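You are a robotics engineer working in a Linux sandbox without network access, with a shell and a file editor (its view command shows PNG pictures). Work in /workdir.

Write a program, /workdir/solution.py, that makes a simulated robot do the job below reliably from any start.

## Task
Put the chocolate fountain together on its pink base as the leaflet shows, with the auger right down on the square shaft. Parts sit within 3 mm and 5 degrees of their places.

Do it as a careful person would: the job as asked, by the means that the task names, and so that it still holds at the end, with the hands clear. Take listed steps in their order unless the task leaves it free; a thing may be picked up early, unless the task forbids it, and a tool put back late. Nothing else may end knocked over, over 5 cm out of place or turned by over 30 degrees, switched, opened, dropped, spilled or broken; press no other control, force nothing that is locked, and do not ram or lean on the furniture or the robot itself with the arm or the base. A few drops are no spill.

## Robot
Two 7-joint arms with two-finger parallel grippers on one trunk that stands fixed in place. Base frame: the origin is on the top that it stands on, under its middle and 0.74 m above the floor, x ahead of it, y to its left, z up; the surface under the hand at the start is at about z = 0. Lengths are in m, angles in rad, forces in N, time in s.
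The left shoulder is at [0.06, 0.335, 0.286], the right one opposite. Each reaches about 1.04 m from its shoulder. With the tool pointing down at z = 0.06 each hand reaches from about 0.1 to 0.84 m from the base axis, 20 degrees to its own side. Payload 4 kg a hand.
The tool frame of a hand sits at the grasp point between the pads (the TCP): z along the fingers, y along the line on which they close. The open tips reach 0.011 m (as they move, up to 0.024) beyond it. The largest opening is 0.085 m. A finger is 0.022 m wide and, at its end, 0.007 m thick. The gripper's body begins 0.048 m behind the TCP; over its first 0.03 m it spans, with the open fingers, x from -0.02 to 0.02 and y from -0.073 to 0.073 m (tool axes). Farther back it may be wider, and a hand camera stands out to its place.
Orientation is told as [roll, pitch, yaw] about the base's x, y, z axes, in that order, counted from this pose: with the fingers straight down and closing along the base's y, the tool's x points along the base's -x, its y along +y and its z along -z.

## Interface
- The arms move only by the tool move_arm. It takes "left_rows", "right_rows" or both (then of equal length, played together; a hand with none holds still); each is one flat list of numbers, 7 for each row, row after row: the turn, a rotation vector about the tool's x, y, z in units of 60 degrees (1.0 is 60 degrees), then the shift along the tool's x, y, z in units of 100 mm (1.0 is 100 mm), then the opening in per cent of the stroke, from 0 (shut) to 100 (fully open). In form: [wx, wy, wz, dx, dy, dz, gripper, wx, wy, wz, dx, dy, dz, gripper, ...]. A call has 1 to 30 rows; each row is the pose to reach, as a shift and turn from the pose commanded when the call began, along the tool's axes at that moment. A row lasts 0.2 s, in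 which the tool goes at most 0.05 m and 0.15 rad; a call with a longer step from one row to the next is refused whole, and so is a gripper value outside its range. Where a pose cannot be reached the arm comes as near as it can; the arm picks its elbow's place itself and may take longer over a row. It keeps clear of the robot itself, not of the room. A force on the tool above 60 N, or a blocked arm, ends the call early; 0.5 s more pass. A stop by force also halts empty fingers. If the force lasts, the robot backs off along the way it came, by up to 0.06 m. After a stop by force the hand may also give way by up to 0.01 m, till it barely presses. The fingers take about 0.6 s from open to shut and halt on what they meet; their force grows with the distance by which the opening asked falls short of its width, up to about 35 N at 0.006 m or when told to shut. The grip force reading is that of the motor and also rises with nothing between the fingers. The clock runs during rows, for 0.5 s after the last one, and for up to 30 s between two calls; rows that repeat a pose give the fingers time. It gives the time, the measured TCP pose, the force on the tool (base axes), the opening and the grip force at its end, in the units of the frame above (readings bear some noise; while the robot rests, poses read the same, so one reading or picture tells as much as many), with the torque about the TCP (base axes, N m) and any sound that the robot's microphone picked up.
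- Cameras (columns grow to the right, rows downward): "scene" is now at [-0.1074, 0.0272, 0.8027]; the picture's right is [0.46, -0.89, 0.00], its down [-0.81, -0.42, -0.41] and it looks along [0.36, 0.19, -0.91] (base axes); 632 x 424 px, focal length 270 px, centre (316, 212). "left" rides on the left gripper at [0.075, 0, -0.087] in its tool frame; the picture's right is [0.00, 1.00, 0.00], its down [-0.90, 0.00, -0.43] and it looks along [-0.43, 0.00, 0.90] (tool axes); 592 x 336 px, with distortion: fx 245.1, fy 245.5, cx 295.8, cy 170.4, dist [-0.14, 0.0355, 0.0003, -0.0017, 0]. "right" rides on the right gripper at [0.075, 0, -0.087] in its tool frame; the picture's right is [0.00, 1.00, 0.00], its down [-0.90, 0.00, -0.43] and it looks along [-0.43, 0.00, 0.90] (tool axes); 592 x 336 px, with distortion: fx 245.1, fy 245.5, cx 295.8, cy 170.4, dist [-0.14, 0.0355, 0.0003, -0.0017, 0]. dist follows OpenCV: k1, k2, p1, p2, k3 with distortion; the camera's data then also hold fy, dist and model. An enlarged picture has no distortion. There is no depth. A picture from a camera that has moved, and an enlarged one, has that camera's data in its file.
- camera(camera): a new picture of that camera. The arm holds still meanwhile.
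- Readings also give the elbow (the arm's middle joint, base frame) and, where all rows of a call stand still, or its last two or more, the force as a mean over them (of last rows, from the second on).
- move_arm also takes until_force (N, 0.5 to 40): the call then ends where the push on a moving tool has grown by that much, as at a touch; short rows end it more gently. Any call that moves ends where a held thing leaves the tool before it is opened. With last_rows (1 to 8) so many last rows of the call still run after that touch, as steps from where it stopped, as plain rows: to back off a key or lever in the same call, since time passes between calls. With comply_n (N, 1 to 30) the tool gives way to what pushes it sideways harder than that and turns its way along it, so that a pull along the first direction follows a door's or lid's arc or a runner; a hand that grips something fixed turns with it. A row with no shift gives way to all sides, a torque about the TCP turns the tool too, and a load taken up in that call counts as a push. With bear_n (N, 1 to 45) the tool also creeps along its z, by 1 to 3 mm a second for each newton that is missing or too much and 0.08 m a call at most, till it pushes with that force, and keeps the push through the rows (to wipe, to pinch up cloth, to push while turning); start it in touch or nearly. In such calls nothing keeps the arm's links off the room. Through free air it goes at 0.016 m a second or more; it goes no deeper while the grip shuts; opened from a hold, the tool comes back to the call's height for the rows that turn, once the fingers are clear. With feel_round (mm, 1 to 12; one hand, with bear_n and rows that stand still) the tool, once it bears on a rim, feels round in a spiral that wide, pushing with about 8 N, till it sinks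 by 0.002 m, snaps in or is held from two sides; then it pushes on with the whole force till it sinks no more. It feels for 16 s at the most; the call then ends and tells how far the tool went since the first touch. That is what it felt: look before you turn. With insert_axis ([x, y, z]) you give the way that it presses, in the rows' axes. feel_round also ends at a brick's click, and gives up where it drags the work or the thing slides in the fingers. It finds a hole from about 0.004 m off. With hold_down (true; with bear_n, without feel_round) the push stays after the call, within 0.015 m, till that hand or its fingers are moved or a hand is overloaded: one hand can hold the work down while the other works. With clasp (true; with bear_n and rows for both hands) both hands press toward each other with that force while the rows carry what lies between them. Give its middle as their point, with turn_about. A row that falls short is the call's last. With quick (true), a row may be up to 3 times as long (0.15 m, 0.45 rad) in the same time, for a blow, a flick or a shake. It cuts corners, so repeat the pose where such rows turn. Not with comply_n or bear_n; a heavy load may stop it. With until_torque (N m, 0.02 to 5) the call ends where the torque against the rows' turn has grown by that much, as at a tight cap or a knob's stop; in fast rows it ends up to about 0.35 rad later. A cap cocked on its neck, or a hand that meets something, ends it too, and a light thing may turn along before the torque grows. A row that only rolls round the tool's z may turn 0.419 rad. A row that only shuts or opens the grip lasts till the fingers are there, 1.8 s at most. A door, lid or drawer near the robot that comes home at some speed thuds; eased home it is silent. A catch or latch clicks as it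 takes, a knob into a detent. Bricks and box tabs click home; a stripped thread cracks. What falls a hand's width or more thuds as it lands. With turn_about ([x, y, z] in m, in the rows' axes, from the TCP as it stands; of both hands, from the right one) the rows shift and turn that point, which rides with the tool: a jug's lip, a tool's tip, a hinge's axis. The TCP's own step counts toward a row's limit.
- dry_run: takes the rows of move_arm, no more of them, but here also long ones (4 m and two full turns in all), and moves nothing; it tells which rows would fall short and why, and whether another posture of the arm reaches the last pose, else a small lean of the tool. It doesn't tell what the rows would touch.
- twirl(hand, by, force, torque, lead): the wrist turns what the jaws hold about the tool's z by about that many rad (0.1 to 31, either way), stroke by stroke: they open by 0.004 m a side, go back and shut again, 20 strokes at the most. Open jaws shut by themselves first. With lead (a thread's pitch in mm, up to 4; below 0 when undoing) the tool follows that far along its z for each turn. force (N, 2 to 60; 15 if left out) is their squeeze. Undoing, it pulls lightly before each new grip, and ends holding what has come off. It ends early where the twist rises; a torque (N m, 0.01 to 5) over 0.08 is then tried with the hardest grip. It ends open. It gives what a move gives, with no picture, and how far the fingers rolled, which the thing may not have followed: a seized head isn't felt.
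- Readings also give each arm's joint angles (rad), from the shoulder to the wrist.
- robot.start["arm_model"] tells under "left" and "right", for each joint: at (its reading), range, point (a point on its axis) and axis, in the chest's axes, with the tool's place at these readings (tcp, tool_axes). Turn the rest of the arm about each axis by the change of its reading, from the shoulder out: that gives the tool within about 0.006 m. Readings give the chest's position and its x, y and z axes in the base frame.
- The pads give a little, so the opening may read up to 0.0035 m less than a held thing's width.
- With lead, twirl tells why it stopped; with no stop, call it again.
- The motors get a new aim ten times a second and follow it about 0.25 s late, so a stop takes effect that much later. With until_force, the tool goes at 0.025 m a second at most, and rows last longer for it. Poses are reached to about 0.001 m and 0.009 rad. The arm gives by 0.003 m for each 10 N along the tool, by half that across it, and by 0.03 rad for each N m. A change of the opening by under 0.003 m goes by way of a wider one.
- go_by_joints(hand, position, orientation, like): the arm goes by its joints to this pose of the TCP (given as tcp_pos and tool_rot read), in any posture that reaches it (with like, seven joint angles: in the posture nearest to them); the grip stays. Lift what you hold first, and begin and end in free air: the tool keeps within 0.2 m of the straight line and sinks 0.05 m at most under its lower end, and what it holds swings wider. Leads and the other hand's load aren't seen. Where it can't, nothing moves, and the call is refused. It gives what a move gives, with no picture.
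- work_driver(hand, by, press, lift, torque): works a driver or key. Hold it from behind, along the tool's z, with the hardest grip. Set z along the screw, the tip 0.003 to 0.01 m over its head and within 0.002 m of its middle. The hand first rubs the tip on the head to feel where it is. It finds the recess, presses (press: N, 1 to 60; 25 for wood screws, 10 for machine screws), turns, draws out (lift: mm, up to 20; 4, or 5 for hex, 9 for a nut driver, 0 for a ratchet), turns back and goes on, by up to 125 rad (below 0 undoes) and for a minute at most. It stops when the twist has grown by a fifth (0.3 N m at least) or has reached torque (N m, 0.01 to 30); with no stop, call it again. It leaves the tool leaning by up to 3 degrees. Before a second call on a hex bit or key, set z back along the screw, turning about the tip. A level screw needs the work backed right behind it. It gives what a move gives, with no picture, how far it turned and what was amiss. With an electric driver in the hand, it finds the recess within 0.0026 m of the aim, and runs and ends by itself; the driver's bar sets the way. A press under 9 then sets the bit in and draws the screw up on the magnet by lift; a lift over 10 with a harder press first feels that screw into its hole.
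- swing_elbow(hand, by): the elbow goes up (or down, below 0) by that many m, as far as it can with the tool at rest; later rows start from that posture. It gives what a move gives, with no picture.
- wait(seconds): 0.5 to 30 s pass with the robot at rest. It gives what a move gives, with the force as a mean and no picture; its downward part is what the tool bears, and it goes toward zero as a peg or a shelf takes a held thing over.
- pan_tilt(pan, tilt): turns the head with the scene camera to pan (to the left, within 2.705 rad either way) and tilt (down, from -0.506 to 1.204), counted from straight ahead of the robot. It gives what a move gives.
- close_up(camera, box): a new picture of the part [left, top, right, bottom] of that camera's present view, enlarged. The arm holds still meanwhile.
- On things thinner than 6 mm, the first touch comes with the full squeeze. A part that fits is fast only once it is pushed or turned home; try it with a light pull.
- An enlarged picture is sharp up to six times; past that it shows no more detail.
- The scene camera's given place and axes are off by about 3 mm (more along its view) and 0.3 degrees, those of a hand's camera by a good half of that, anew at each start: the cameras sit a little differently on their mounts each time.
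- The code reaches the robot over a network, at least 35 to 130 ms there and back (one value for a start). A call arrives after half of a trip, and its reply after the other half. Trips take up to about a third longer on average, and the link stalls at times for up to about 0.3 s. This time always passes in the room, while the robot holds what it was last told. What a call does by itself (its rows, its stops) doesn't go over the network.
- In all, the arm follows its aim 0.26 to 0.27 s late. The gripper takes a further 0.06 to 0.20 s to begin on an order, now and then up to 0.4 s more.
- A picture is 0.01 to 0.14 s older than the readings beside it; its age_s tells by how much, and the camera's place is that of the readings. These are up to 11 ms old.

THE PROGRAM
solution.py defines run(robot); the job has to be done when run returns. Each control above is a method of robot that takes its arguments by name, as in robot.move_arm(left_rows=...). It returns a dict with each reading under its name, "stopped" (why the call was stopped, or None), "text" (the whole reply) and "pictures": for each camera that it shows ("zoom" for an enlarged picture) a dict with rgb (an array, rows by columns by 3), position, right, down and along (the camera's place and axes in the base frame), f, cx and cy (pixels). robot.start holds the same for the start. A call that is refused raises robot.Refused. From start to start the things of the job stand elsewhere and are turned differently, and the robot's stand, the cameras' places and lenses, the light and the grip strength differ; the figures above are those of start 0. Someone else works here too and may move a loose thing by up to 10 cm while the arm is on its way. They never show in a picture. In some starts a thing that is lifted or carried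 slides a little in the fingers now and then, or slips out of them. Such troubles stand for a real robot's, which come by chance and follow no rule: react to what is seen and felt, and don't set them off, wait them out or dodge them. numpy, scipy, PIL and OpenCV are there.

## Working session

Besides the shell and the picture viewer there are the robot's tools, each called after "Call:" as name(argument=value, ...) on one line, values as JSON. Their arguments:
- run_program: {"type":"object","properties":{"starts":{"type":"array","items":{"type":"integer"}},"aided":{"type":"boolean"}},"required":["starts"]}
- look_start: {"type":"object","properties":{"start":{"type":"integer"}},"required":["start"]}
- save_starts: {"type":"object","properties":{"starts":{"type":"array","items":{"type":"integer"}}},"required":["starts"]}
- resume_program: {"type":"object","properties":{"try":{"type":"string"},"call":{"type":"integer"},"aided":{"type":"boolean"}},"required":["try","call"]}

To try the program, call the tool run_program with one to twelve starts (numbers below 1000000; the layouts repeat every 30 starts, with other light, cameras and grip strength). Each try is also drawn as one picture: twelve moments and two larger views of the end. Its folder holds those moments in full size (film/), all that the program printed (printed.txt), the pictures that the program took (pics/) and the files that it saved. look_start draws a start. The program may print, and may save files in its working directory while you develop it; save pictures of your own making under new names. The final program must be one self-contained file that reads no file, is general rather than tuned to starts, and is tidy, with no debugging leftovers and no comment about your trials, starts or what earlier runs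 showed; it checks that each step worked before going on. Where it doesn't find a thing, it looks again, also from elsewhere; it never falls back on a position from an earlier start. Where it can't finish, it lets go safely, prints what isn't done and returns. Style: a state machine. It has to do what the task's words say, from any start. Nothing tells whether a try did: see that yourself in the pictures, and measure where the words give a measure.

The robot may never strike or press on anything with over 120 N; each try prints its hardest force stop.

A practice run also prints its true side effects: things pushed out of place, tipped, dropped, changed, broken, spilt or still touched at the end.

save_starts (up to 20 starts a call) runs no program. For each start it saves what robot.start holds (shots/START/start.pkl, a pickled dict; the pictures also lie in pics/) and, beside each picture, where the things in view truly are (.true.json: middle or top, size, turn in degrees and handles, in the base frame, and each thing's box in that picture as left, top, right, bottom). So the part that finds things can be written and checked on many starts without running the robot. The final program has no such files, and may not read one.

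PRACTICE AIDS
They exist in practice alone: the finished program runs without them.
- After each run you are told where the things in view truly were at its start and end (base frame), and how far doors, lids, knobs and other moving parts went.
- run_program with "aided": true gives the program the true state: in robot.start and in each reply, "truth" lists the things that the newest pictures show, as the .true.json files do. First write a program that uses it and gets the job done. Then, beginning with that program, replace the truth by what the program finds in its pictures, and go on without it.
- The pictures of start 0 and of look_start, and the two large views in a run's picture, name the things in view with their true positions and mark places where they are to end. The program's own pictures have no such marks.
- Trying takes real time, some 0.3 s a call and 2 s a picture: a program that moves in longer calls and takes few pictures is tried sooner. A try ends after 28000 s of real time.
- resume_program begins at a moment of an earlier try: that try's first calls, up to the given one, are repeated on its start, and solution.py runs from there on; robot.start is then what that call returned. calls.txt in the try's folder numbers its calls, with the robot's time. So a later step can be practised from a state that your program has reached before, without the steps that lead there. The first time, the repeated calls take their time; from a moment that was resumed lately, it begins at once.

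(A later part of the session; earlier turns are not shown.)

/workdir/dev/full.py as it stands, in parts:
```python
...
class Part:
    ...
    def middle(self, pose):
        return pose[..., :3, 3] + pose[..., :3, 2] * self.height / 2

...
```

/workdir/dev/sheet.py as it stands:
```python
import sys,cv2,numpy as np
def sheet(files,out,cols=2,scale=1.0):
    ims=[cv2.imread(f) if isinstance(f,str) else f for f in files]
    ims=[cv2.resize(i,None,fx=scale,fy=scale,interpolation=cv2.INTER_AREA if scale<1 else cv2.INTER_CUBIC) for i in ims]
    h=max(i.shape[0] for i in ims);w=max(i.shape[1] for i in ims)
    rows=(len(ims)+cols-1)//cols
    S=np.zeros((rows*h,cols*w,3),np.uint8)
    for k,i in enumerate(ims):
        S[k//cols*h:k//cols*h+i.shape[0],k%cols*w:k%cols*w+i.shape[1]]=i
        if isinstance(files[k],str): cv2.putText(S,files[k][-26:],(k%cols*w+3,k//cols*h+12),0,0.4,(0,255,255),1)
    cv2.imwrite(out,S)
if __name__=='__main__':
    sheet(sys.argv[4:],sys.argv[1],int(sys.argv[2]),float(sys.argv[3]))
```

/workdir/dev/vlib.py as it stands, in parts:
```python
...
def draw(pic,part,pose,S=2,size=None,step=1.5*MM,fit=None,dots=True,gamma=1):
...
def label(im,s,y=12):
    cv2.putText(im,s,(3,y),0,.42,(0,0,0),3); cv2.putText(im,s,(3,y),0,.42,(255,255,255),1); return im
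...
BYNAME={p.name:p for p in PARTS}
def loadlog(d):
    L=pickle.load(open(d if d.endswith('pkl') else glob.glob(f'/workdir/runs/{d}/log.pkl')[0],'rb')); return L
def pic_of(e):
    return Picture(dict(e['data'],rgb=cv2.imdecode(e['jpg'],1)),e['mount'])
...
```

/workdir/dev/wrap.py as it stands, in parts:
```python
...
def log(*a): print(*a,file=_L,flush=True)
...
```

```bash
cd /workdir; echo == 95; grep -n "tower" runs/034_start95/log.txt | grep "T\[142" | grep -v rummage | cut -c1-150 | head -30; echo == 98; awk '/approach middle/{f=1} f{print}' runs/034_start98/log.txt | cut -c1-170 | awk 'NR<26 || (NR>66 && NR<110)'
```

```text
== 95
15:   [12] standing scene tower NONE m0.12 c0.95 dz0.0 [227.1  142.75   0.03] y-27 l0.0 T[142, 404, 78] z0 y-85 l0
16:   [13] standing scene tower NONE m0.08 c0.78 dz0.0 [  11.37 -321.43    0.02] y-4 l0.0 T[142, 404, 78] z0 y-85 l0
30:   [25] standing right tower NONE m0.17 c1.00 dz0.0 [ 244.44 -538.04   -0.03] y-66 l0.0 T[142, 404, 78] z0 y-85 l0
32:   [26] standing left tower m0.45 c1.00 dz0.1 [141.11 405.63   0.  ] y5 l0.0 T[142, 404, 78] z0 y-85 l0
33:   [27] standing left tower NONE m0.31 c1.00 dz0.0 [161.53 399.54   2.45] y3 l0.0 T[142, 404, 78] z0 y-85 l0
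34:   [28] standing left tower NONE m0.08 c0.96 dz0.0 [ 93.86 351.97  -0.04] y-175 l0.0 T[142, 404, 78] z0 y-85 l0
36:   [29] standing left tower NONE m0.36 c1.00 dz0.0 [141.38 403.98   1.89] y5 l0.0 T[142, 404, 78] z0 y-85 l0
37:   [30] standing right tower NONE m0.24 c0.37 dz0.0 [ 246.52 -431.88   -2.8 ] y0 l0.0 T[142, 404, 78] z0 y-85 l0
40:   [31] standing right tower NONE m0.13 c1.00 dz0.0 [  93.61 -300.15   -0.12] y179 l0.0 T[142, 404, 78] z0 y-85 l0
42:   [32] standing left tower NONE m0.15 c0.85 dz0.0 [316.87  86.16  -3.19] y133 l0.0 T[142, 404, 78] z0 y-85 l0
45:   [33] standing right tower NONE m0.17 c0.88 dz0.0 [253.    57.93  -2.78] y-4 l0.0 T[142, 404, 78] z0 y-85 l0
46:   [34] standing right tower NONE m0.14 c0.97 dz0.0 [213.19 102.55   0.04] y97 l0.0 T[142, 404, 78] z0 y-85 l0
48:   [35] standing left tower NONE m0.13 c1.00 dz0.0 [ 57.7  281.57   1.46] y71 l0.0 T[142, 404, 78] z0 y-85 l0
50:   [36] standing right tower NONE m0.17 c1.00 dz0.0 [ 437.08 -529.98   -1.49] y-97 l0.0 T[142, 404, 78] z0 y-85 l0
51:   [37] standing right tower NONE m0.22 c1.00 dz0.0 [ 340.55 -566.79   -1.43] y-134 l0.0 T[142, 404, 78] z0 y-85 l0
54:   [38] standing left tower m0.42 c1.00 dz1.2 [138.76 407.25   0.05] y-157 l0.0 T[142, 404, 78] z0 y-85 l0
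55:   [39] standing left tower NONE m0.32 c1.00 dz0.0 [169.63 395.57   1.54] y178 l0.0 T[142, 404, 78] z0 y-85 l0
57:   [40] standing left tower NONE m0.34 c1.00 dz0.0 [142.76 405.22   2.15] y-157 l0.0 T[142, 404, 78] z0 y-85 l0
59:   [41] standing right tower NONE m0.13 c1.00 dz0.0 [ 365.64 -465.3    -1.51] y-89 l0.0 T[142, 404, 78] z0 y-85 l0
62:   [42] standing scene tower NONE m0.12 c0.94 dz0.0 [225.69 142.03   2.8 ] y-56 l0.0 T[142, 404, 78] z0 y-85 l0
63:   [43] standing scene tower NONE m0.06 c0.72 dz0.0 [  12.7  -324.66    2.8 ] y-55 l0.0 T[142, 404, 78] z0 y-85 l0
71:   [62] standing left tower m0.45 c1.00 dz-2.0 [140.37 404.71   6.44] y-167 l0.5 T[142, 404, 78] z0 y-85 l0
150:   [85] standing right tower m0.44 c1.00 dz-2.4 [145.11 403.28   6.22] y-153 l0.5 T[142, 404, 78] z0 y-85 l0
151:   [86] standing right tower m0.45 c1.00 dz-3.7 [144.58 403.57   6.14] y-73 l0.5 T[142, 404, 78] z0 y-85 l0
== 98
#227 t554 cpu128 approach middle tier right
   [65] standing right middle tier m0.86 c1.00 dz1.0 [ 200.5  -104.47    0.08] y-86 l0.0 T[199, -105, 16] z0 y-79 l0
   [66] standing right middle tier m0.77 c1.00 dz0.9 [ 200.05 -104.67    0.1 ] y-86 l0.0 T[199, -105, 16] z0 y-79 l0
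#237 t575 cpu129 take middle tier right
   [67] standing scene basin m0.86 c0.62 dz2.1 [264.01 203.84  56.49] y153 l0.0 T[264, 202, 74] z56 y-116 l0
   #239 move_arm right t579 F[-0.4 -0.4 -1. ] M[-0.01 -0.03  0.02] o47.1 [ 200.71 -104.62    0.21] y-87 l0.0 
#239 t579 cpu131 bring middle tier right
   nominal [262.24 200.58 266.85] y-97 l0.4 mid [262.15 200.64 282.85] T[261, 201, 283] z266 y-90 l0 o47.1
#241 t589 cpu133 align middle tier right
   [68] held right middle tier SLIDESEARCH m0.74 c0.98 dz0.5 [262.23 201.26 266.86] y-97 l0.4 T[261, 201, 282] z266 y-90 l0
   [69] standing scene basin m0.85 c0.60 dz2.2 [264.   203.83  56.49] y153 l0.0 T[264, 202, 74] z56 y-116 l0
#243 t589 cpu135 insert middle tier right
   #244 move_arm right t593 F[ 0.2  0.3 -0.8] M[ 0.   -0.01  0.02] o47.1 [257.92 198.7  267.49] y-97 l0.2 
   #245 move_arm right t594 F[ 0.2 -0.2 -0.9] M[0.01 0.01 0.  ] o47.1 [257.97 198.89 267.2 ] y-97 l0.1 
   #246 move_arm right t594 F[ 0.4 -0.1  0.2] M[-0.04  0.02  0.  ] o47.1 [258.97 199.39 267.  ] y-97 l0.1 
   #247 move_arm right t599 F[0.3 0.8 0.2] M[ 0.05  0.01 -0.02] o47.1 [258.27 199.79 243.7 ] y-97 l0.1 
   #248 move_arm right t600 F[ 0.6 -0.3 -0.9] M[ 0.01  0.01 -0.01] o47.1 [259.8  198.44 244.  ] y-97 l0.1 
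   #249 move_arm right t601 F[ 0.7 -0.5 -1. ] M[ 0.   -0.01  0.02] o47.1 [258.46 198.58 243.3 ] y-97 l0.1 
   #250 move_arm right t602 F[0.  0.1 0.5] M[ 0.01  0.   -0.02] o47.1 [258.57 198.49 243.4 ] y-97 l0.1 
   #251 move_arm right t607 F[-0.6  0.4  0. ] M[-0.02 -0.01  0.  ] o47.1 [260.07 198.19 215.5 ] y-97 l0.1 
   #252 move_arm right t608 F[-0.3  0.5 -1.2] M[ 0.   -0.03  0.  ] o47.1 [258.47 199.49 215.2 ] y-97 l0.1 
   #253 move_arm right t608 F[-0.5  0.2 -1.2] M[0. 0. 0.] o47.1 [259.87 199.19 215.  ] y-97 l0.1 
   #254 move_arm right t609 F[ 0.5 -0.7 -1. ] M[-0.01 -0.02  0.  ] o47.1 [259.67 198.29 214.8 ] y-97 l0.1 
   #255 move_arm right t614 F[-0.3  0.4  0.4] M[ 0.03 -0.04 -0.03] o47.1 [258.36 198.35 196.19] y-97 l0.2 ["stopped in row 21 (right hand): TOUCH"]
   #256 move_arm right t615 F[0.1 0.9 0.2] M[-0.01 -0.02  0.01] o47.1 [258.19 197.36 199.44] y-97 l0.6 
   #298 move_arm right t670 F[ 0.4  0.3 -0.8] M[ 0.02  0.   -0.01] o47.1 [256.2  199.16 174.16] y-97 l0.4 
   #299 move_arm right t672 F[1.4 0.  1. ] M[ 0.02 -0.02  0.03] o47.1 [255.88 198.93 170.28] y-97 l0.6 ["stopped in row 6 (right hand): TOUCH"]
   #300 move_arm right t673 F[0.  0.2 0.4] M[-0.04 -0.01  0.01] o47.1 [256.91 198.64 174.47] y-97 l0.3 
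   #301 move_arm right t674 F[ 0.4  0.4 -1.2] M[-0.02 -0.02 -0.04] o47.1 [255.77 196.55 174.48] y-97 l0.3 
   #302 move_arm right t674 F[ 0.5  0.2 -0.8] M[-0.01 -0.02  0.04] o47.1 [255.84 196.68 174.49] y-97 l0.2 
   #303 move_arm right t675 F[ 0.9  0.2 -0.3] M[-0.03 -0.03  0.  ] o47.1 [257.44 196.98 174.29] y-97 l0.2 
   #304 move_arm right t677 F[0.7 1.3 0.2] M[ 0.02  0.02 -0.02] o47.1 [259.04 198.1  169.7 ] y-97 l0.2 ["stopped in row 8 (right hand): TOUCH"]
   #305 move_arm right t678 F[ 0.5 -0.6 -0.3] M[ 0.   -0.02  0.  ] o47.1 [257.87 196.98 174.76] y-97 l0.4 
   #306 move_arm right t679 F[ 0.7  0.1 -0.6] M[ 0.   -0.02 -0.03] o47.1 [257.97 196.98 174.96] y-97 l0.4 
   #307 move_arm right t680 F[ 0.7  0.7 -0.6] M[ 0.03 -0.01 -0.02] o47.1 [257.87 195.68 174.56] y-97 l0.4 
   #308 move_arm right t682 F[0.3 1.6 1.3] M[ 0.07 -0.01 -0.04] o47.1 [258.43 196.86 170.27] y-97 l0.3 ["stopped in row 7 (right hand): TOUCH"]
   #309 move_arm right t683 F[ 1.   0.7 -1.4] M[-0.02 -0.02  0.  ] o47.1 [258.07 195.78 173.96] y-97 l0.4 
   #310 move_arm right t684 F[ 0.   1.3 -0.9] M[ 0.03 -0.01  0.02] o47.1 [260.46 195.96 174.06] y-97 l0.4 
   #311 move_arm right t686 F[0.9 0.9 2.3] M[ 0.05 -0.02  0.02] o47.1 [260.36 195.33 170.1 ] y-97 l0.3 ["stopped in row 8 (right hand): TOUCH"]
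   #312 move_arm right t687 F[ 0.4  0.5 -1.2] M[ 0.02 -0.02 -0.03] o47.1 [260.45 195.34 173.14] y-97 l0.5 
   #313 move_arm right t688 F[ 0.5  0.8 -0.6] M[ 0.02 -0.02 -0.01] o47.1 [260.28 197.69 172.96] y-97 l0.4 
   #314 move_arm right t689 F[ 0.3 -1.1 -0.5] M[ 0.02 -0.05  0.02] o47.1 [261.87 195.68 172.86] y-97 l0.4 
   #315 move_arm right t689 F[-0.2  0.2 -0.1] M[ 0.   -0.05 -0.01] o47.1 [261.88 196.99 172.86] y-97 l0.4 
   #316 move_arm right t692 F[-0.1  2.1  1.1] M[0.08 0.03 0.03] o47.1 [262.54 196.98 169.58] y-97 l0.3 ["stopped in row 8 (right hand): TOUCH"]
   #317 move_arm right t692 F[-0.6  1.4  0.1] M[ 0.   -0.05  0.02] o47.1 [262.43 196.42 173.04] y-97 l0.5 
#317 t692 cpu136 remove middle tier right
   [70] held right middle tier SLIDESEARCH m0.66 c0.98 dz1.0 [262.21 196.27 266.06] y-97 l0.5 T[262, 196, 282] z265 y-92 l1
   nominal [350.2  470.32  49.84] y-137 l0.2 mid [350.16 470.31  65.84] T[349, 470, 66] z49 y-133 l1 o47.1
#321 t705 cpu138 set_down middle tier right
   [71] held right middle tier SLIDESEARCH m0.73 c1.00 dz0.8 [349.18 470.64  49.85] y-137 l0.2 T[349, 470, 66] z49 y-133 l1
   #323 move_arm right t707 F[-1.2 -0.5 -0.6] M[0.04 0.02 0.01] o47.1 [348.1  470.21  14.85] y-138 l0.2 
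   #324 move_arm right t711 F[0.3 0.9 0.3] M[ 0.02  0.08 -0.04] o47.1 [349.92 469.73   0.75] y-137 l0.1 ["stopped in row 15 (right hand): TOUCH"]
   #325 move_arm right t712 F[ 1.  -0.7  0. ] M[0.04 0.   0.02] o78.2 [349.92 469.73   0.75] y-137 l0.1 
   #326 move_arm right t714 F[ 0.5  1.  -0.4] M[ 0.    0.01 -0.02] o78.2 [365.03 398.33  50.05] y-138 l0.1 
   [72] standing right middle tier m0.88 c1.00 dz1.6 [350.28 469.65   0.04] y0 l0.0 T[350, 469, 16] z0 y-133 l0
#327 t714 cpu139 prepare middle tier right
   plan middle tier  at22 slack30 right cost 4.35 tilt 55
#328 t714 cpu142 gauge middle tier right
   [73] standing right tower m0.60 c0.59 dz-0.0 [262.88 202.41  59.76] y-31 l0.0 T[263, 202, 138] z60 y38 l0
#331 t722 cpu144 approach middle tier right
   [74] standing right middle tier m0.86 c1.00 dz1.2 [350.42 469.42   0.07] y0 l0.0 T[350, 469, 16] z0 y-133 l0
   [75] standing right middle tier m0.68 c1.00 dz1.1 [350.06 469.23   0.1 ] y0 l0.0 T[350, 469, 16] z0 y-133 l0
#340 t741 cpu144 take middle tier right
   [76] standing scene basin m0.88 c0.62 dz2.1 [263.98 203.82  56.49] y153 l0.0 T[264, 202, 74] z56 y-116 l0
   #342 move_arm right t744 F[-0.5  0.3 -0.2] M[ 0.02  0.02 -0.04] o46.9 [350.26 468.55   0.56] y-0 l0.4 
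#342 t744 cpu146 bring middle tier right
   nominal [266.01 204.29 266.55] y38 l0.4 mid [265.92 204.36 282.55] T[265, 205, 282] z266 y-95 l0 o46.9
#344 t754 cpu146 align middle tier right
```

```bash
cd /workdir; echo == 105; grep -n "cal \|base" runs/034_start105/log.txt | cut -c1-150 | head -24; awk '/approach large/{f=1} f{print}' runs/034_start105/log.txt | cut -c1-170 | head -48; python dev/off.py 034_start105
```

```text
== 105
9:   [6] standing scene base m0.73 c1.00 dz1.9 [256.4  211.84   0.05] y12 l0.0 T[252, 213, 42] z0 y102 l0
32:   [24] standing left base m0.87 c1.00 dz-1.8 [250.74 214.8    0.01] y11 l0.0 T[252, 213, 42] z0 y102 l0
33:   [25] standing left base m0.97 c1.00 dz-1.1 [252.46 212.26   0.03] y12 l0.0 T[252, 213, 42] z0 y102 l0
34:   [26] standing left base m0.76 c1.00 dz-1.0 [249.81 211.93   0.03] y15 l0.0 T[252, 213, 42] z0 y102 l0
35:   [27] standing left base m0.95 c1.00 dz-0.8 [252.65 214.86   0.03] y14 l0.0 T[252, 213, 42] z0 y102 l0
36:   cal left 4 [-1.74 -0.14 -1.32  2.49  1.64 -1.56] [251.19 213.53   0.  ] y11 l0.0 misfit 0.21
39:   [28] standing right base m0.97 c1.00 dz-3.3 [253.01 212.53  -0.07] y12 l0.0 T[252, 213, 42] z0 y102 l0
40:   [29] standing right base m0.39 c0.91 dz2.0 [250.25 211.78   0.04] y16 l0.0 T[252, 213, 42] z0 y102 l0
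41:   [30] standing right base m0.89 c1.00 dz-3.7 [251.26 213.07  -0.07] y11 l0.0 T[252, 213, 42] z0 y102 l0
42:   [31] standing right base m0.92 c1.00 dz-3.2 [252.32 215.37  -0.07] y100 l0.0 T[252, 213, 42] z0 y102 l0
43:   cal right 4 [-7.38  1.23 -1.14  6.55 27.87 -4.52] [252.67 212.94   0.  ] y12 l0.0 misfit 1.98
46:   [32] standing right base m0.73 c1.00 dz-3.1 [252.5  214.64  -0.07] y11 l0.0 T[252, 213, 42] z0 y102 l0
47:   [33] standing right base m0.80 c0.91 dz-0.9 [251.32 215.44  -0.02] y17 l0.0 T[252, 213, 42] z0 y102 l0
48:   [34] standing right base m0.82 c1.00 dz-1.6 [251.71 213.45  -0.03] y94 l0.0 T[252, 213, 42] z0 y102 l0
49:   [35] standing right base m0.64 c1.00 dz-0.6 [253.08 213.86  -0.01] y19 l0.0 T[252, 213, 42] z0 y102 l0
50:   cal right 4 [-2.06  0.53 -3.43  3.81  3.89  4.27] [251.64 213.54   0.  ] y11 l0.0 misfit 0.22
54:   [36] standing right base m0.72 c1.00 dz0.2 [251.66 213.61   0.  ] y13 l0.0 T[252, 213, 42] z0 y102 l0
59:   [39] standing scene base m0.73 c1.00 dz1.4 [251.18 213.51   0.04] y13 l0.0 T[252, 213, 42] z0 y102 l0
#207 t553 cpu119 approach large tier right
   [60] standing right large tier m0.76 c1.00 dz1.0 [250.79  46.41  -0.02] y36 l0.0 T[251, 47, 18] z0 y-85 l0
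   [61] standing right large tier m0.71 c1.00 dz0.4 [250.82  46.28  -0.01] y36 l0.0 T[251, 47, 18] z0 y-85 l0
#218 t575 cpu120 take large tier right
   [62] standing scene basin m0.78 c0.79 dz3.7 [250.32 213.68  56.52] y150 l0.0 T[251, 213, 74] z56 y-31 l0
   #220 move_arm right t579 F[0.  0.7 2.3] M[0.02 0.02 0.02] o51.8 [251.31  46.72   1.36] y37 l0.3 
#220 t579 cpu122 bring large tier right
   nominal [251.11 213.05 266.53] y41 l0.5 mid [251.09 213.21 284.03] T[250, 214, 283] z265 y-81 l0 o51.8
#222 t589 cpu123 align large tier right
   [63] held right large tier SLIDESEARCH m0.76 c0.82 dz-0.6 [250.89 212.98 266.52] y41 l0.5 T[251, 214, 283] z265 y-81 l0
   [64] standing scene basin m0.76 c0.74 dz3.6 [250.26 213.65  56.52] y150 l0.0 T[251, 213, 74] z56 y-31 l0
#224 t589 cpu125 insert large tier right
   #225 move_arm right t596 F[-0.4  0.6 -1.6] M[0.   0.   0.01] o51.8 [250.78 212.5  240.73] y42 l0.5 
   #226 move_arm right t597 F[ 0.1  0.2 -1.1] M[ 0.   -0.02 -0.01] o51.8 [250.73 213.68 241.62] y42 l0.5 
   #227 move_arm right t603 F[ 0.1 -0.9 -0.9] M[ 0.01 -0.03 -0.01] o51.8 [249.88 213.9  211.73] y41 l0.5 
   #228 move_arm right t604 F[-0.7 -0.2 -0.8] M[0. 0. 0.] o51.8 [250.91 213.82 211.73] y41 l0.5 
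   #229 move_arm right t610 F[0.5 0.  0.4] M[ 0.03  0.   -0.01] o51.8 [250.88 213.7  181.23] y42 l0.5 
   #230 move_arm right t615 F[-0.2  0.3 -0.2] M[0.03 0.   0.  ] o51.8 [251.48 213.4  151.83] y42 l0.5 
   #231 move_arm right t616 F[ 0.7  0.5 -0.6] M[0.01 0.05 0.03] o51.8 [251.51 213.42 151.83] y41 l0.5 
   #232 move_arm right t617 F[ 0.1  0.3 -1. ] M[-0.01  0.02  0.02] o51.8 [248.92 213.43 151.13] y41 l0.5 
   #233 move_arm right t618 F[ 0.3  0.6 -0.2] M[-0.02  0.02  0.02] o51.8 [251.36 212.96 152.02] y41 l0.5 
   #234 move_arm right t622 F[-0.5 -0.4 -0.5] M[ 0.    0.03 -0.01] o51.8 [252.18 213.1  136.33] y41 l0.5 ["stopped in row 17 (right hand): TOUCH"]
   #235 move_arm right t623 F[ 0.4 -0.4  0.2] M[ 0.   -0.02 -0.01] o51.8 [251.93 212.73 139.42] y41 l0.6 
   #236 move_arm right t624 F[ 0.9 -0.4 -0.8] M[0.   0.   0.03] o51.8 [250.91 214.72 139.83] y41 l0.5 
   #237 move_arm right t624 F[-0.9  0.3 -0.6] M[-0.02 -0.02  0.01] o51.8 [251.12 213.53 139.43] y41 l0.5 
   #238 move_arm right t626 F[0.4 0.6 0.3] M[-0.04  0.02 -0.02] o51.8 [251.33 213.43 136.22] y41 l0.6 ["stopped in row 7 (right hand): TOUCH"]
   #239 move_arm right t627 F[ 0.1  0.8 -0.5] M[-0.01  0.02 -0.04] o51.8 [251.04 212.59 139.52] y41 l0.5 
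   #240 move_arm right t628 F[ 0.5  0.4 -0.9] M[ 0.01  0.   -0.01] o51.8 [252.03 213.43 140.02] y42 l0.6 
   #241 move_arm right t630 F[-0.4  0.   0.4] M[-0.03  0.   -0.02] o51.8 [251.38 213.7  136.33] y42 l0.5 ["stopped in row 6 (right hand): TOUCH"]
   #242 move_arm right t631 F[ 0.  -0.1 -0.9] M[-0.05 -0.01 -0.05] o51.8 [251.56 213.66 139.62] y41 l0.5 
   #243 move_arm right t632 F[-0.3  0.5 -0.3] M[0.   0.   0.03] o51.8 [251.31 214.82 139.53] y41 l0.5 
   #244 move_arm right t634 F[-0.6  0.2  0.1] M[-0.02  0.02 -0.02] o51.8 [251.9  214.81 136.43] y41 l0.5 ["stopped in row 7 (right hand): TOUCH"]
   #245 move_arm right t635 F[ 0.2 -0.2 -1.4] M[ 0.02 -0.01  0.  ] o51.8 [251.6  214.76 139.53] y42 l0.5 
   #246 move_arm right t636 F[ 0.4 -0.4 -0.5] M[-0.01  0.02 -0.02] o51.8 [249.31 214.52 139.73] y41 l0.5 
   #247 move_arm right t638 F[ 0.7 -0.2 -0.3] M[-0.02 -0.05  0.01] o51.8 [249.76 214.76 136.22] y41 l0.5 ["stopped in row 6 (right hand): TOUCH"]
   #248 move_arm right t639 F[ 0.3 -0.3 -0.9] M[ 0.   -0.01  0.  ] o51.8 [249.53 214.53 140.02] y42 l0.6 
   #249 move_arm right t640 F[ 0.4 -0.4 -1. ] M[-0.04  0.01  0.04] o51.8 [249.51 214.72 140.13] y41 l0.5 
   #250 move_arm right t641 F[ 0.1 -0.6 -1.1] M[ 0.01 -0.02  0.01] o51.8 [249.41 213.52 139.93] y41 l0.5 
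   #251 move_arm right t642 F[-0.7  0.6 -0.2] M[ 0.02 -0.04 -0.01] o51.8 [248.7  213.21 136.33] y42 l0.5 ["stopped in row 7 (right hand): TOUCH"]
   #252 move_arm right t644 F[ 0.4 -0.5 -0.6] M[ 0.01 -0.03  0.  ] o51.8 [248.93 213.13 140.62] y42 l0.6 
   #253 move_arm right t644 F[ 0.1  0.2 -1.3] M[ 0.    0.   -0.04] o51.8 [249.91 212.12 140.73] y41 l0.5 
   #254 move_arm right t649 F[0.3 0.5 0. ] M[-0.04  0.01  0.01] o51.8 [250.76 212.26 116.12] y41 l0.5 
   #255 move_arm right t650 F[ 1.3 -0.8 -1.2] M[-0.01  0.01  0.  ] o51.8 [249.46 212.06 115.92] y41 l0.5 
   #256 move_arm right t654 F[1.1 0.6 1.4] M[-0.01 -0.07 -0.03] o51.8 [249.94 211.35 101.73] y41 l0.4 ["stopped in row 16 (right hand): TOUCH"]
#256 t654 cpu125 release large tier right
#258 t657 cpu126 verify large tier right
   [65] standing right large tier m0.61 c0.67 dz4.7 [250.03 211.28 100.12] y41 l0.0 T[249, 213, 118] z100 y-81 l0
#259 t657 cpu126 prepare large tier right
034_start105 {'left': [-0.8, 0.5], 'right': [-0.4, 0.5]} 
  put basin -0.5 -0.0 | v:r:bas  0.1  0.4 T 0  1; g:l:bas -0.3  0.3 T 0  1; 
  put auger  0.8 -0.4 | v:l:aug  0.0 -0.1 T 0  1; g:l:bas -0.2  0.3 T 0  1; 
  put tower -0.6  0.3 | v:l:tow -1.0  0.6 T-1  1; 
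  put tower -0.3 -0.7 | v:l:tow -1.1 -0.9 T-1  0; v:l:tow -0.7  0.0 T-1  0; 
  put tower -1.0  0.3 | v:l:tow -1.9 -0.2 T-2  0; g:r:tow -1.6 -0.2 T-2  0; 
  put large -1.7 -2.2 | v:r:lar -1.6 -2.3 T-3  0; g:r:tow -1.6 -1.1 T-2  0; 
  put middl -1.1 -0.4 | v:r:mid -0.2 -0.7 T-1  1; g:l:tow -2.0 -0.3 T-2  0; 
  put small -1.4 -0.2 | v:l:sma -2.3 -0.6 T-1  0; g:l:tow -1.7  0.1 T-2  0; 
  put crown -1.8 -0.2 | v:l:cro -1.7 -0.5 T-2  0; g:l:cro -1.8 -0.5 T-2  0; 
  put stabi -1.2 -1.3 | v:l:sta -1.1 -2.7 T-1 -2; 
  put stabi  0.3 -0.3 | v:l:sta -1.0 -0.9 T-1  0;
```

```bash
cd /workdir; grep -n "\[5[5-9]\]\|\[6[0-4]\]" runs/034_start98/log.txt | cut -c1-150; cd dev; python - <<'E'
from vlib import *
A=loadlog('034_start95'); B=loadlog('034_start98'); ims=[]
for L,k in ((A,26),(A,29),(A,40),(A,85),(B,64),(B,73)):
    e=L['pics'][k]; ims.append(label(draw(pic_of(e),BYNAME[e['part']],e['pose'],size=420,gamma=1.3),f"{k} {e['part']} {e['match']:.2f}"))
sheet(ims,'/workdir/pics/a.png',3)
E
```

```text
148:   [55] standing left tower m0.77 c1.00 dz0.2 [263.52 202.71  59.7 ] y-34 l0.0 T[263, 202, 138] z60 y39 l0
152:   [56] standing left tower m0.76 c1.00 dz0.4 [263.54 202.73  59.71] y-31 l0.0 T[263, 202, 138] z60 y39 l0
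154:   [57] standing left large tier m0.67 c1.00 dz1.0 [ 57.11 175.13   0.1 ] y-66 l0.0 T[57, 174, 18] z0 y-110 l0
155:   [58] standing left large tier m0.67 c1.00 dz0.8 [ 57.4  175.02   0.12] y-66 l0.0 T[57, 174, 18] z0 y-110 l0
157:   [59] standing scene basin m0.82 c0.77 dz2.2 [264.02 203.83  56.49] y153 l0.0 T[264, 202, 74] z56 y-116 l0
162:   [60] held left large tier SLIDESEARCH m0.72 c0.86 dz0.4 [263.02 205.26 265.93] y33 l0.1 T[263, 204, 283] z265 y-11 l0
163:   [61] standing scene basin m0.75 c0.73 dz1.6 [263.99 203.86  56.48] y154 l0.0 T[264, 202, 74] z56 y-116 l0
181:   [62] standing left large tier m0.42 c0.64 dz-3.2 [264.6  204.94  99.92] y33 l0.0 T[263, 202, 118] z100 y-11 l0
182:   [63] standing left large tier m0.38 c0.63 dz-1.2 [261.89 201.57  99.97] y33 l0.0 T[263, 202, 118] z100 y-11 l0
186:   [64] standing right tower m0.55 c1.00 dz2.6 [258.72 198.37  59.76] y-31 l0.0 T[263, 202, 138] z60 y40 l0
```

View /workdir/pics/a.png

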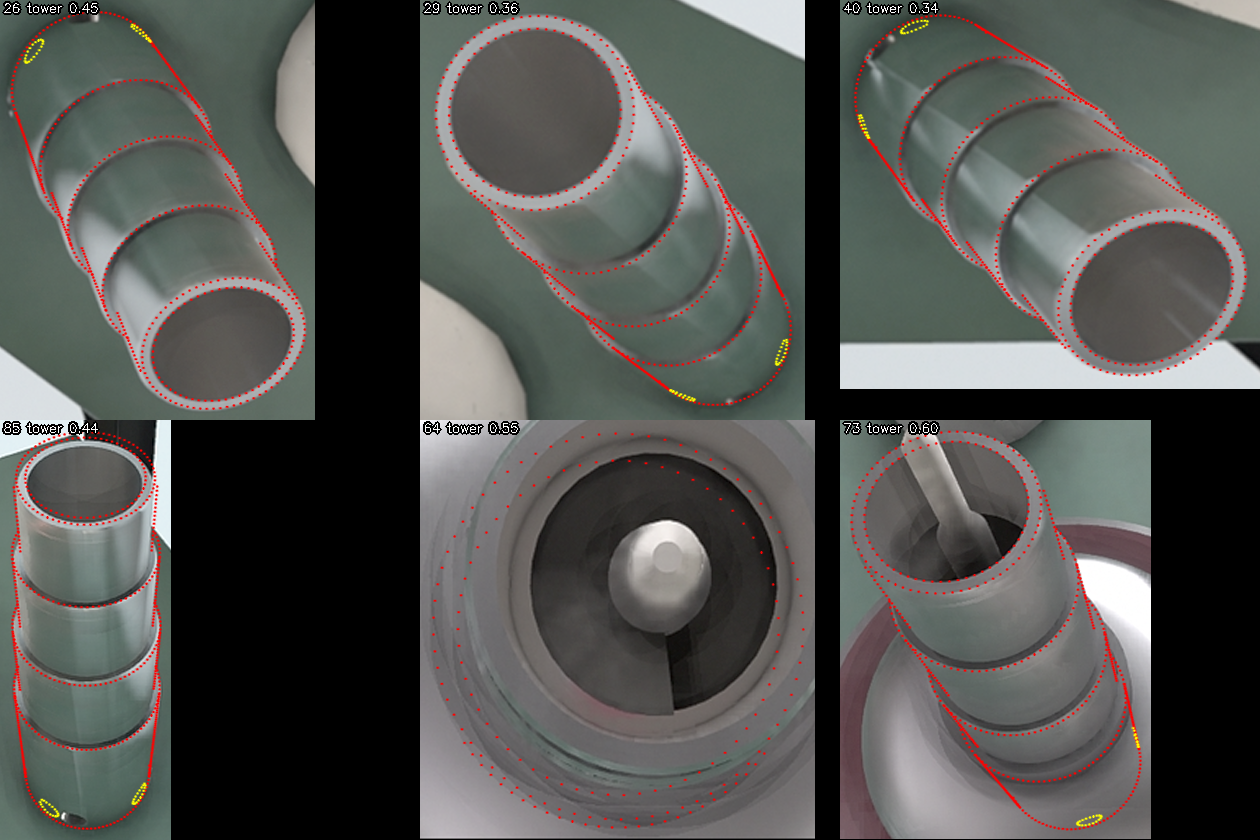

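```bash
cd /workdir/dev; cat > k9.py <<'E'
from vlib import *
import collections
G=collections.defaultdict(list); C=collections.defaultdict(list); rows=[]
for d in sorted(glob.glob('/workdir/runs/03[0-4]*/log.pkl')+glob.glob('/workdir/runs/029*/log.pkl')):
    L=loadlog(d)
    for k,e in enumerate(L['pics']):
        if e['tag']!='standing' or e['camera']=='scene' or not e['truth']: continue
        part=BYNAME[e['part']]; eye=np.array(e['data']['position']); v=eye-part.middle(e['pose']); sl=np.degrees(np.arctan2(np.hypot(*v[:2]),v[2]))
        err=np.linalg.norm(e['pose'][:2,3]-e['truth']['centre'][:2])*1000
        if e['state'] in('gauge','verify','calibrate'):
            G[e['state'],part.name].append((sl,err,e['match']))
            if err>3.2 and e['match']>.36: print(d.split('/')[3],k,e['state'],part.name,f'slant {sl:.0f} err {err:.1f} m{e["match"]:.2f}')
        if e['state'] in('find','search') and abs(e['args'][-1]-.025)<1e-6: C[part.name].append((round(e['match'],2),err<6 and e['truth']['tilt']<5,round(sl)))
for k,v in sorted(G.items()):
    v=np.array(v); print(k,len(v),' '.join(f'[{a}-{b}: n{m.sum()} e{v[m,1].mean():.1f} m{np.percentile(v[m,2],10):.2f}]' for a,b in ((0,12),(12,22),(22,35),(35,90)) if (m:=(v[:,0]>=a)&(v[:,0]<b)).any()))
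for k,v in C.items(): print(k,'true',sorted((m,s) for m,t,s in v if t)[:12],len([1 for m,t,s in v if t]),'false',sorted(m for m,t,s in v if not t)[::-1][:12])
E
python k9.py
```

```text
029_start35 40 calibrate base slant 18 err 3.6 m0.81
029_start35 67 verify large tier slant 32 err 3.4 m0.45
029_start36 24 calibrate base slant 27 err 4.3 m0.68
029_start36 25 calibrate base slant 8 err 3.5 m0.95
029_start36 26 calibrate base slant 27 err 5.3 m0.76
029_start36 73 verify small tier slant 10 err 3.2 m0.47
030_start60 25 calibrate base slant 12 err 3.9 m0.94
030_start63 23 calibrate base slant 4 err 3.2 m0.94
030_start63 68 verify large tier slant 35 err 3.3 m0.39
030_start63 69 verify large tier slant 8 err 4.3 m0.68
030_start63 89 verify small tier slant 9 err 3.7 m0.58
030_start68 140 verify large tier slant 42 err 4.1 m0.45
030_start69 92 verify small tier slant 6 err 3.3 m0.55
030_start70 36 calibrate base slant 15 err 3.8 m0.83
030_start70 78 verify small tier slant 20 err 3.9 m0.55
032_start101 92 verify small tier slant 20 err 3.3 m0.57
032_start74 32 calibrate base slant 27 err 3.3 m0.74
032_start74 34 calibrate base slant 15 err 3.4 m0.84
032_start78 24 calibrate base slant 25 err 4.4 m0.70
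032_start92 25 calibrate base slant 10 err 3.2 m0.92
032_start92 56 verify large tier slant 32 err 3.8 m0.49
032_start92 57 verify large tier slant 30 err 3.3 m0.51
032_start93 29 calibrate base slant 16 err 3.4 m0.86
032_start93 147 verify small tier slant 8 err 3.4 m0.61
034_start100 82 verify large tier slant 37 err 3.4 m0.43
034_start102 75 verify middle tier slant 28 err 3.7 m0.51
034_start102 82 verify small tier slant 20 err 3.5 m0.52
034_start103 92 verify small tier slant 30 err 3.5 m0.50
034_start104 19 calibrate base slant 11 err 3.5 m0.82
034_start104 20 calibrate base slant 11 err 3.5 m0.91
034_start104 21 calibrate base slant 12 err 4.3 m0.87
034_start95 67 calibrate base slant 21 err 3.3 m0.76
034_start96 25 calibrate base slant 26 err 3.6 m0.68
034_start98 62 verify large tier slant 34 err 3.3 m0.42
034_start98 64 gauge tower slant 1 err 5.6 m0.55
034_start99 37 calibrate base slant 17 err 3.2 m0.87
('calibrate', 'base') 330 [0-12: n102 e1.7 m0.82] [12-22: n159 e1.8 m0.75] [22-35: n68 e1.8 m0.67] [35-90: n1 e2.0 m0.73]
('gauge', 'base') 48 [0-12: n14 e0.7 m0.82] [12-22: n25 e0.9 m0.77] [22-35: n9 e1.0 m0.71]
('gauge', 'basin') 104 [0-12: n30 e0.9 m0.67] [12-22: n53 e1.0 m0.73] [22-35: n21 e0.9 m0.70]
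('gauge', 'crown') 46 [0-12: n12 e1.0 m0.75] [12-22: n30 e1.1 m0.77] [22-35: n4 e1.2 m0.74]
('gauge', 'tower') 186 [0-12: n75 e1.1 m0.66] [12-22: n66 e1.0 m0.61] [22-35: n28 e1.1 m0.55] [35-90: n17 e0.9 m0.48]
('verify', 'auger') 41 [0-12: n18 e1.0 m0.74] [12-22: n23 e1.2 m0.66]
('verify', 'basin') 40 [0-12: n16 e0.8 m0.70] [12-22: n19 e0.8 m0.71] [22-35: n5 e0.7 m0.70]
('verify', 'crown') 39 [0-12: n19 e0.8 m0.76] [12-22: n18 e1.1 m0.83] [22-35: n2 e0.6 m0.86]
('verify', 'large tier') 62 [0-12: n3 e2.6 m0.71] [12-22: n4 e2.4 m0.44] [22-35: n28 e2.1 m0.39] [35-90: n27 e1.8 m0.42]
('verify', 'middle tier') 48 [12-22: n4 e1.9 m0.26] [22-35: n43 e2.0 m0.44] [35-90: n1 e1.2 m0.63]
('verify', 'small tier') 49 [0-12: n20 e2.1 m0.47] [12-22: n21 e2.1 m0.45] [22-35: n8 e1.8 m0.42]
('verify', 'stabiliser') 51 [0-12: n4 e1.3 m0.82] [12-22: n47 e1.0 m0.73]
('verify', 'tower') 51 [0-12: n26 e0.8 m0.65] [12-22: n17 e1.1 m0.51] [22-35: n5 e0.9 m0.50] [35-90: n3 e0.7 m0.52]
small tier true [(np.float64(0.65), 14), (np.float64(0.66), 15), (np.float64(0.66), 16), (np.float64(0.68), 20), (np.float64(0.71), 16), (np.float64(0.82), 16)] 6 false []
large tier true [(np.float64(0.62), 14), (np.float64(0.68), 14), (np.float64(0.76), 14), (np.float64(0.76), 22), (np.float64(0.77), 11), (np.float64(0.81), 23), (np.float64(0.83), 19), (np.float64(0.93), 14)] 8 false []
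crown true [(np.float64(0.7), 19), (np.float64(0.77), 19), (np.float64(0.77), 20), (np.float64(0.78), 20), (np.float64(0.79), 15), (np.float64(0.8), 18), (np.float64(0.81), 20), (np.float64(0.81), 20), (np.float64(0.82), 13), (np.float64(0.82), 18), (np.float64(0.82), 21), (np.float64(0.82), 21)] 20 false []
auger true [(np.float64(0.39), 18), (np.float64(0.44), 14), (np.float64(0.44), 15), (np.float64(0.49), 14), (np.float64(0.53), 15), (np.float64(0.53), 17), (np.float64(0.54), 15), (np.float64(0.55), 13), (np.float64(0.56), 12), (np.float64(0.56), 22), (np.float64(0.56), 27), (np.float64(0.57), 10)] 34 false [np.float64(0.82), np.float64(0.28), np.float64(0.27), np.float64(0.22), np.float64(0.18)]
tower true [(np.float64(0.34), 27), (np.float64(0.36), 23), (np.float64(0.45), 9), (np.float64(0.47), 23), (np.float64(0.48), 20), (np.float64(0.5), 13), (np.float64(0.5), 14), (np.float64(0.5), 20), (np.float64(0.51), 10), (np.float64(0.51), 23), (np.float64(0.51), 26), (np.float64(0.52), 9)] 50 false []
middle tier true [(np.float64(0.59), 14), (np.float64(0.7), 20), (np.float64(0.72), 26), (np.float64(0.83), 20), (np.float64(0.84), 5)] 5 false []
basin true [(np.float64(0.8), 16), (np.float64(0.82), 5), (np.float64(0.89), 14), (np.float64(0.92), 14), (np.float64(0.98), 14)] 5 false []
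base true [(np.float64(0.7), 27)] 1 false []
stabiliser true [(np.float64(0.76), 12), (np.float64(0.77), 16)] 2 false []
```

```bash
cd /workdir; python dev/off.py 034 | grep -E "^034|put (tower|stabi)" | cut -c1-130
```

```text
034_start100 {'left': [0.5, -0.6], 'right': [0.5, -0.2]} 
  put tower -0.3  0.3 | v:r:tow  0.3  0.5 T 1  1; g:r:tow  0.3  0.5 T 1  1; 
  put stabi  0.5 -0.1 | v:r:sta  0.6  0.6 T 1  1;
034_start102 {'left': [-1.4, 0.0], 'right': [-0.8, -0.2]} 
  put tower  0.7  0.2 | v:r:tow -0.8 -0.2 T-1 -1; g:r:tow -0.8 -0.1 T-1 -1; 
  put stabi  0.2  0.1 | v:r:sta  1.6 -0.9 T 1 -1; 
  put stabi  0.2  0.8 | v:r:sta -0.4  0.8 T 0  0;
034_start103 {'left': [-0.5, -0.9], 'right': [-0.5, -0.1]} 
  put tower  0.9 -0.2 | v:r:tow  1.4  0.7 T 1  1; 
  put tower -0.0  0.2 | v:r:tow -0.8 -0.2 T-1  0; g:r:tow -1.0 -0.7 T-1  0; 
  put stabi -0.3  0.5 | v:l:sta -0.6 -0.9 T-1 -1; 
  put stabi  0.0 -0.2 | v:l:sta -0.3 -0.1 T 0  0;
034_start104 {'left': [-0.6, -1.4], 'right': [-0.6, -0.7]} 
  put tower  0.2  0.0 | v:r:tow -0.1  0.4 T 0  1; g:r:tow  0.1  0.3 T 0  1; g:r:tow  0.1  0.4 T 0  1; 
  put stabi -0.1 -0.1 | v:l:sta  0.9  1.4 T 1  1; 
  put stabi  0.2  2.0 | v:l:sta  0.2  1.3 T 0  1;
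034_start105 {'left': [-0.8, 0.5], 'right': [-0.4, 0.5]} 
  put tower -0.6  0.3 | v:l:tow -1.0  0.6 T-1  1; 
  put tower -0.3 -0.7 | v:l:tow -1.1 -0.9 T-1  0; v:l:tow -0.7  0.0 T-1  0; 
  put tower -1.0  0.3 | v:l:tow -1.9 -0.2 T-2  0; g:r:tow -1.6 -0.2 T-2  0; 
  put stabi -1.2 -1.3 | v:l:sta -1.1 -2.7 T-1 -2; 
  put stabi  0.3 -0.3 | v:l:sta -1.0 -0.9 T-1  0;
034_start106 {'left': [0.1, 1.1], 'right': [0.3, 0.8]} 
  put tower  1.2  0.1 | v:r:tow  0.3 -1.1 T 1 -1; 
  put tower  1.7  0.4 | v:r:tow  0.3 -1.0 T 1 -1; 
  put tower  0.1 -0.6 | v:r:tow -0.4 -0.5 T 0  0; g:l:tow -0.2 -0.8 T 0  0; 
  put stabi  0.9 -0.4 | v:l:sta  1.1 -0.9 T 2 -1; 
  put stabi  2.2 -0.3 | v:l:sta  1.4 -0.2 T 2  0; 
  put stabi  1.2 -1.0 | v:l:sta  0.3 -0.9 T 1 -1;
034_start107 {'left': [-0.7, 0.7], 'right': [-0.2, 0.6]} 
  put tower -0.8  0.2 | v:r:tow -0.1 -0.3 T 0  0; g:r:tow -0.2 -0.3 T 0  0; 
  put stabi  0.9 -0.3 | v:l:sta  0.6 -2.5 T 0 -3; 
  put stabi  0.8 -0.8 | v:l:sta  0.2 -0.4 T 0  0;
034_start95 {'left': [-0.2, 0.4], 'right': [-0.2, 0.1]} 
  put tower -1.3 -0.3 | v:r:tow -1.7 -0.5 T-2 -1; 
  put tower -0.1  0.6 | v:r:tow -0.6  1.0 T 0  1; 
  put tower -0.2  0.6 | v:r:tow  0.8  0.5 T 1  0; g:l:tow  1.1  0.3 T 1  0; g:l:tow  1.3  0.5 T 1  0; 
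  put stabi -0.9 -0.7 | v:l:sta -1.3 -0.5 T-2 -1; 
  put stabi -1.3  0.8 | v:l:sta -1.4  1.0 T-2  1; 
  put stabi  0.3 -0.3 | v:l:sta  0.1  0.2 T 0  0;
034_start96 {'left': [-1.2, -0.8], 'right': [-0.8, -0.4]} 
  put tower  1.0 -0.0 | v:l:tow  0.6 -1.1 T 1 -2; 
  put tower  0.6  0.8 | v:l:tow  0.2  1.1 T 1  0; g:l:tow  0.6  1.3 T 1  0; 
  put stabi  0.1  0.4 | v:l:sta -0.2  0.1 T 0  0;
034_start97 {'left': [-1.2, 0.8], 'right': [-0.8, 0.7]} 
  put tower  0.0  0.3 | v:r:tow -0.6 -0.0 T-1  0; g:r:tow -0.5 -0.0 T-1  0; 
  put stabi -0.1 -1.1 | v:l:sta  0.2 -1.7 T 0 -2; 
  put stabi  0.2 -0.8 | v:l:sta -0.2  0.6 T-1  1;
034_start98 {'left': [0.6, 1.7], 'right': [0.6, 1.2]} 
  put tower  0.1 -0.7 | v:l:tow -0.1 -1.0 T 0  0; g:l:tow -0.0 -1.0 T 0  0; 
  put stabi  0.7 -1.2 | v:l:sta  0.7 -1.6 T 1 -1; 
  put stabi -1.1 -0.3 | v:l:sta -2.8  0.7 T-2  1; 
  put stabi -0.7  0.6 | v:l:sta -0.8  1.7 T 0  2;
034_start99 {'left': [-1.1, 0.5], 'right': [-0.7, 0.2]} 
  put tower  0.1  0.6 | v:r:tow  0.6  0.2 T 1  0; g:l:tow  0.9  0.1 T 1  0; 
  put stabi  1.4 -0.1 | v:l:sta  1.8  0.1 T 2  0; 
  put stabi  0.4 -1.3 | v:l:sta  0.2 -0.6 T 0 -1;
```

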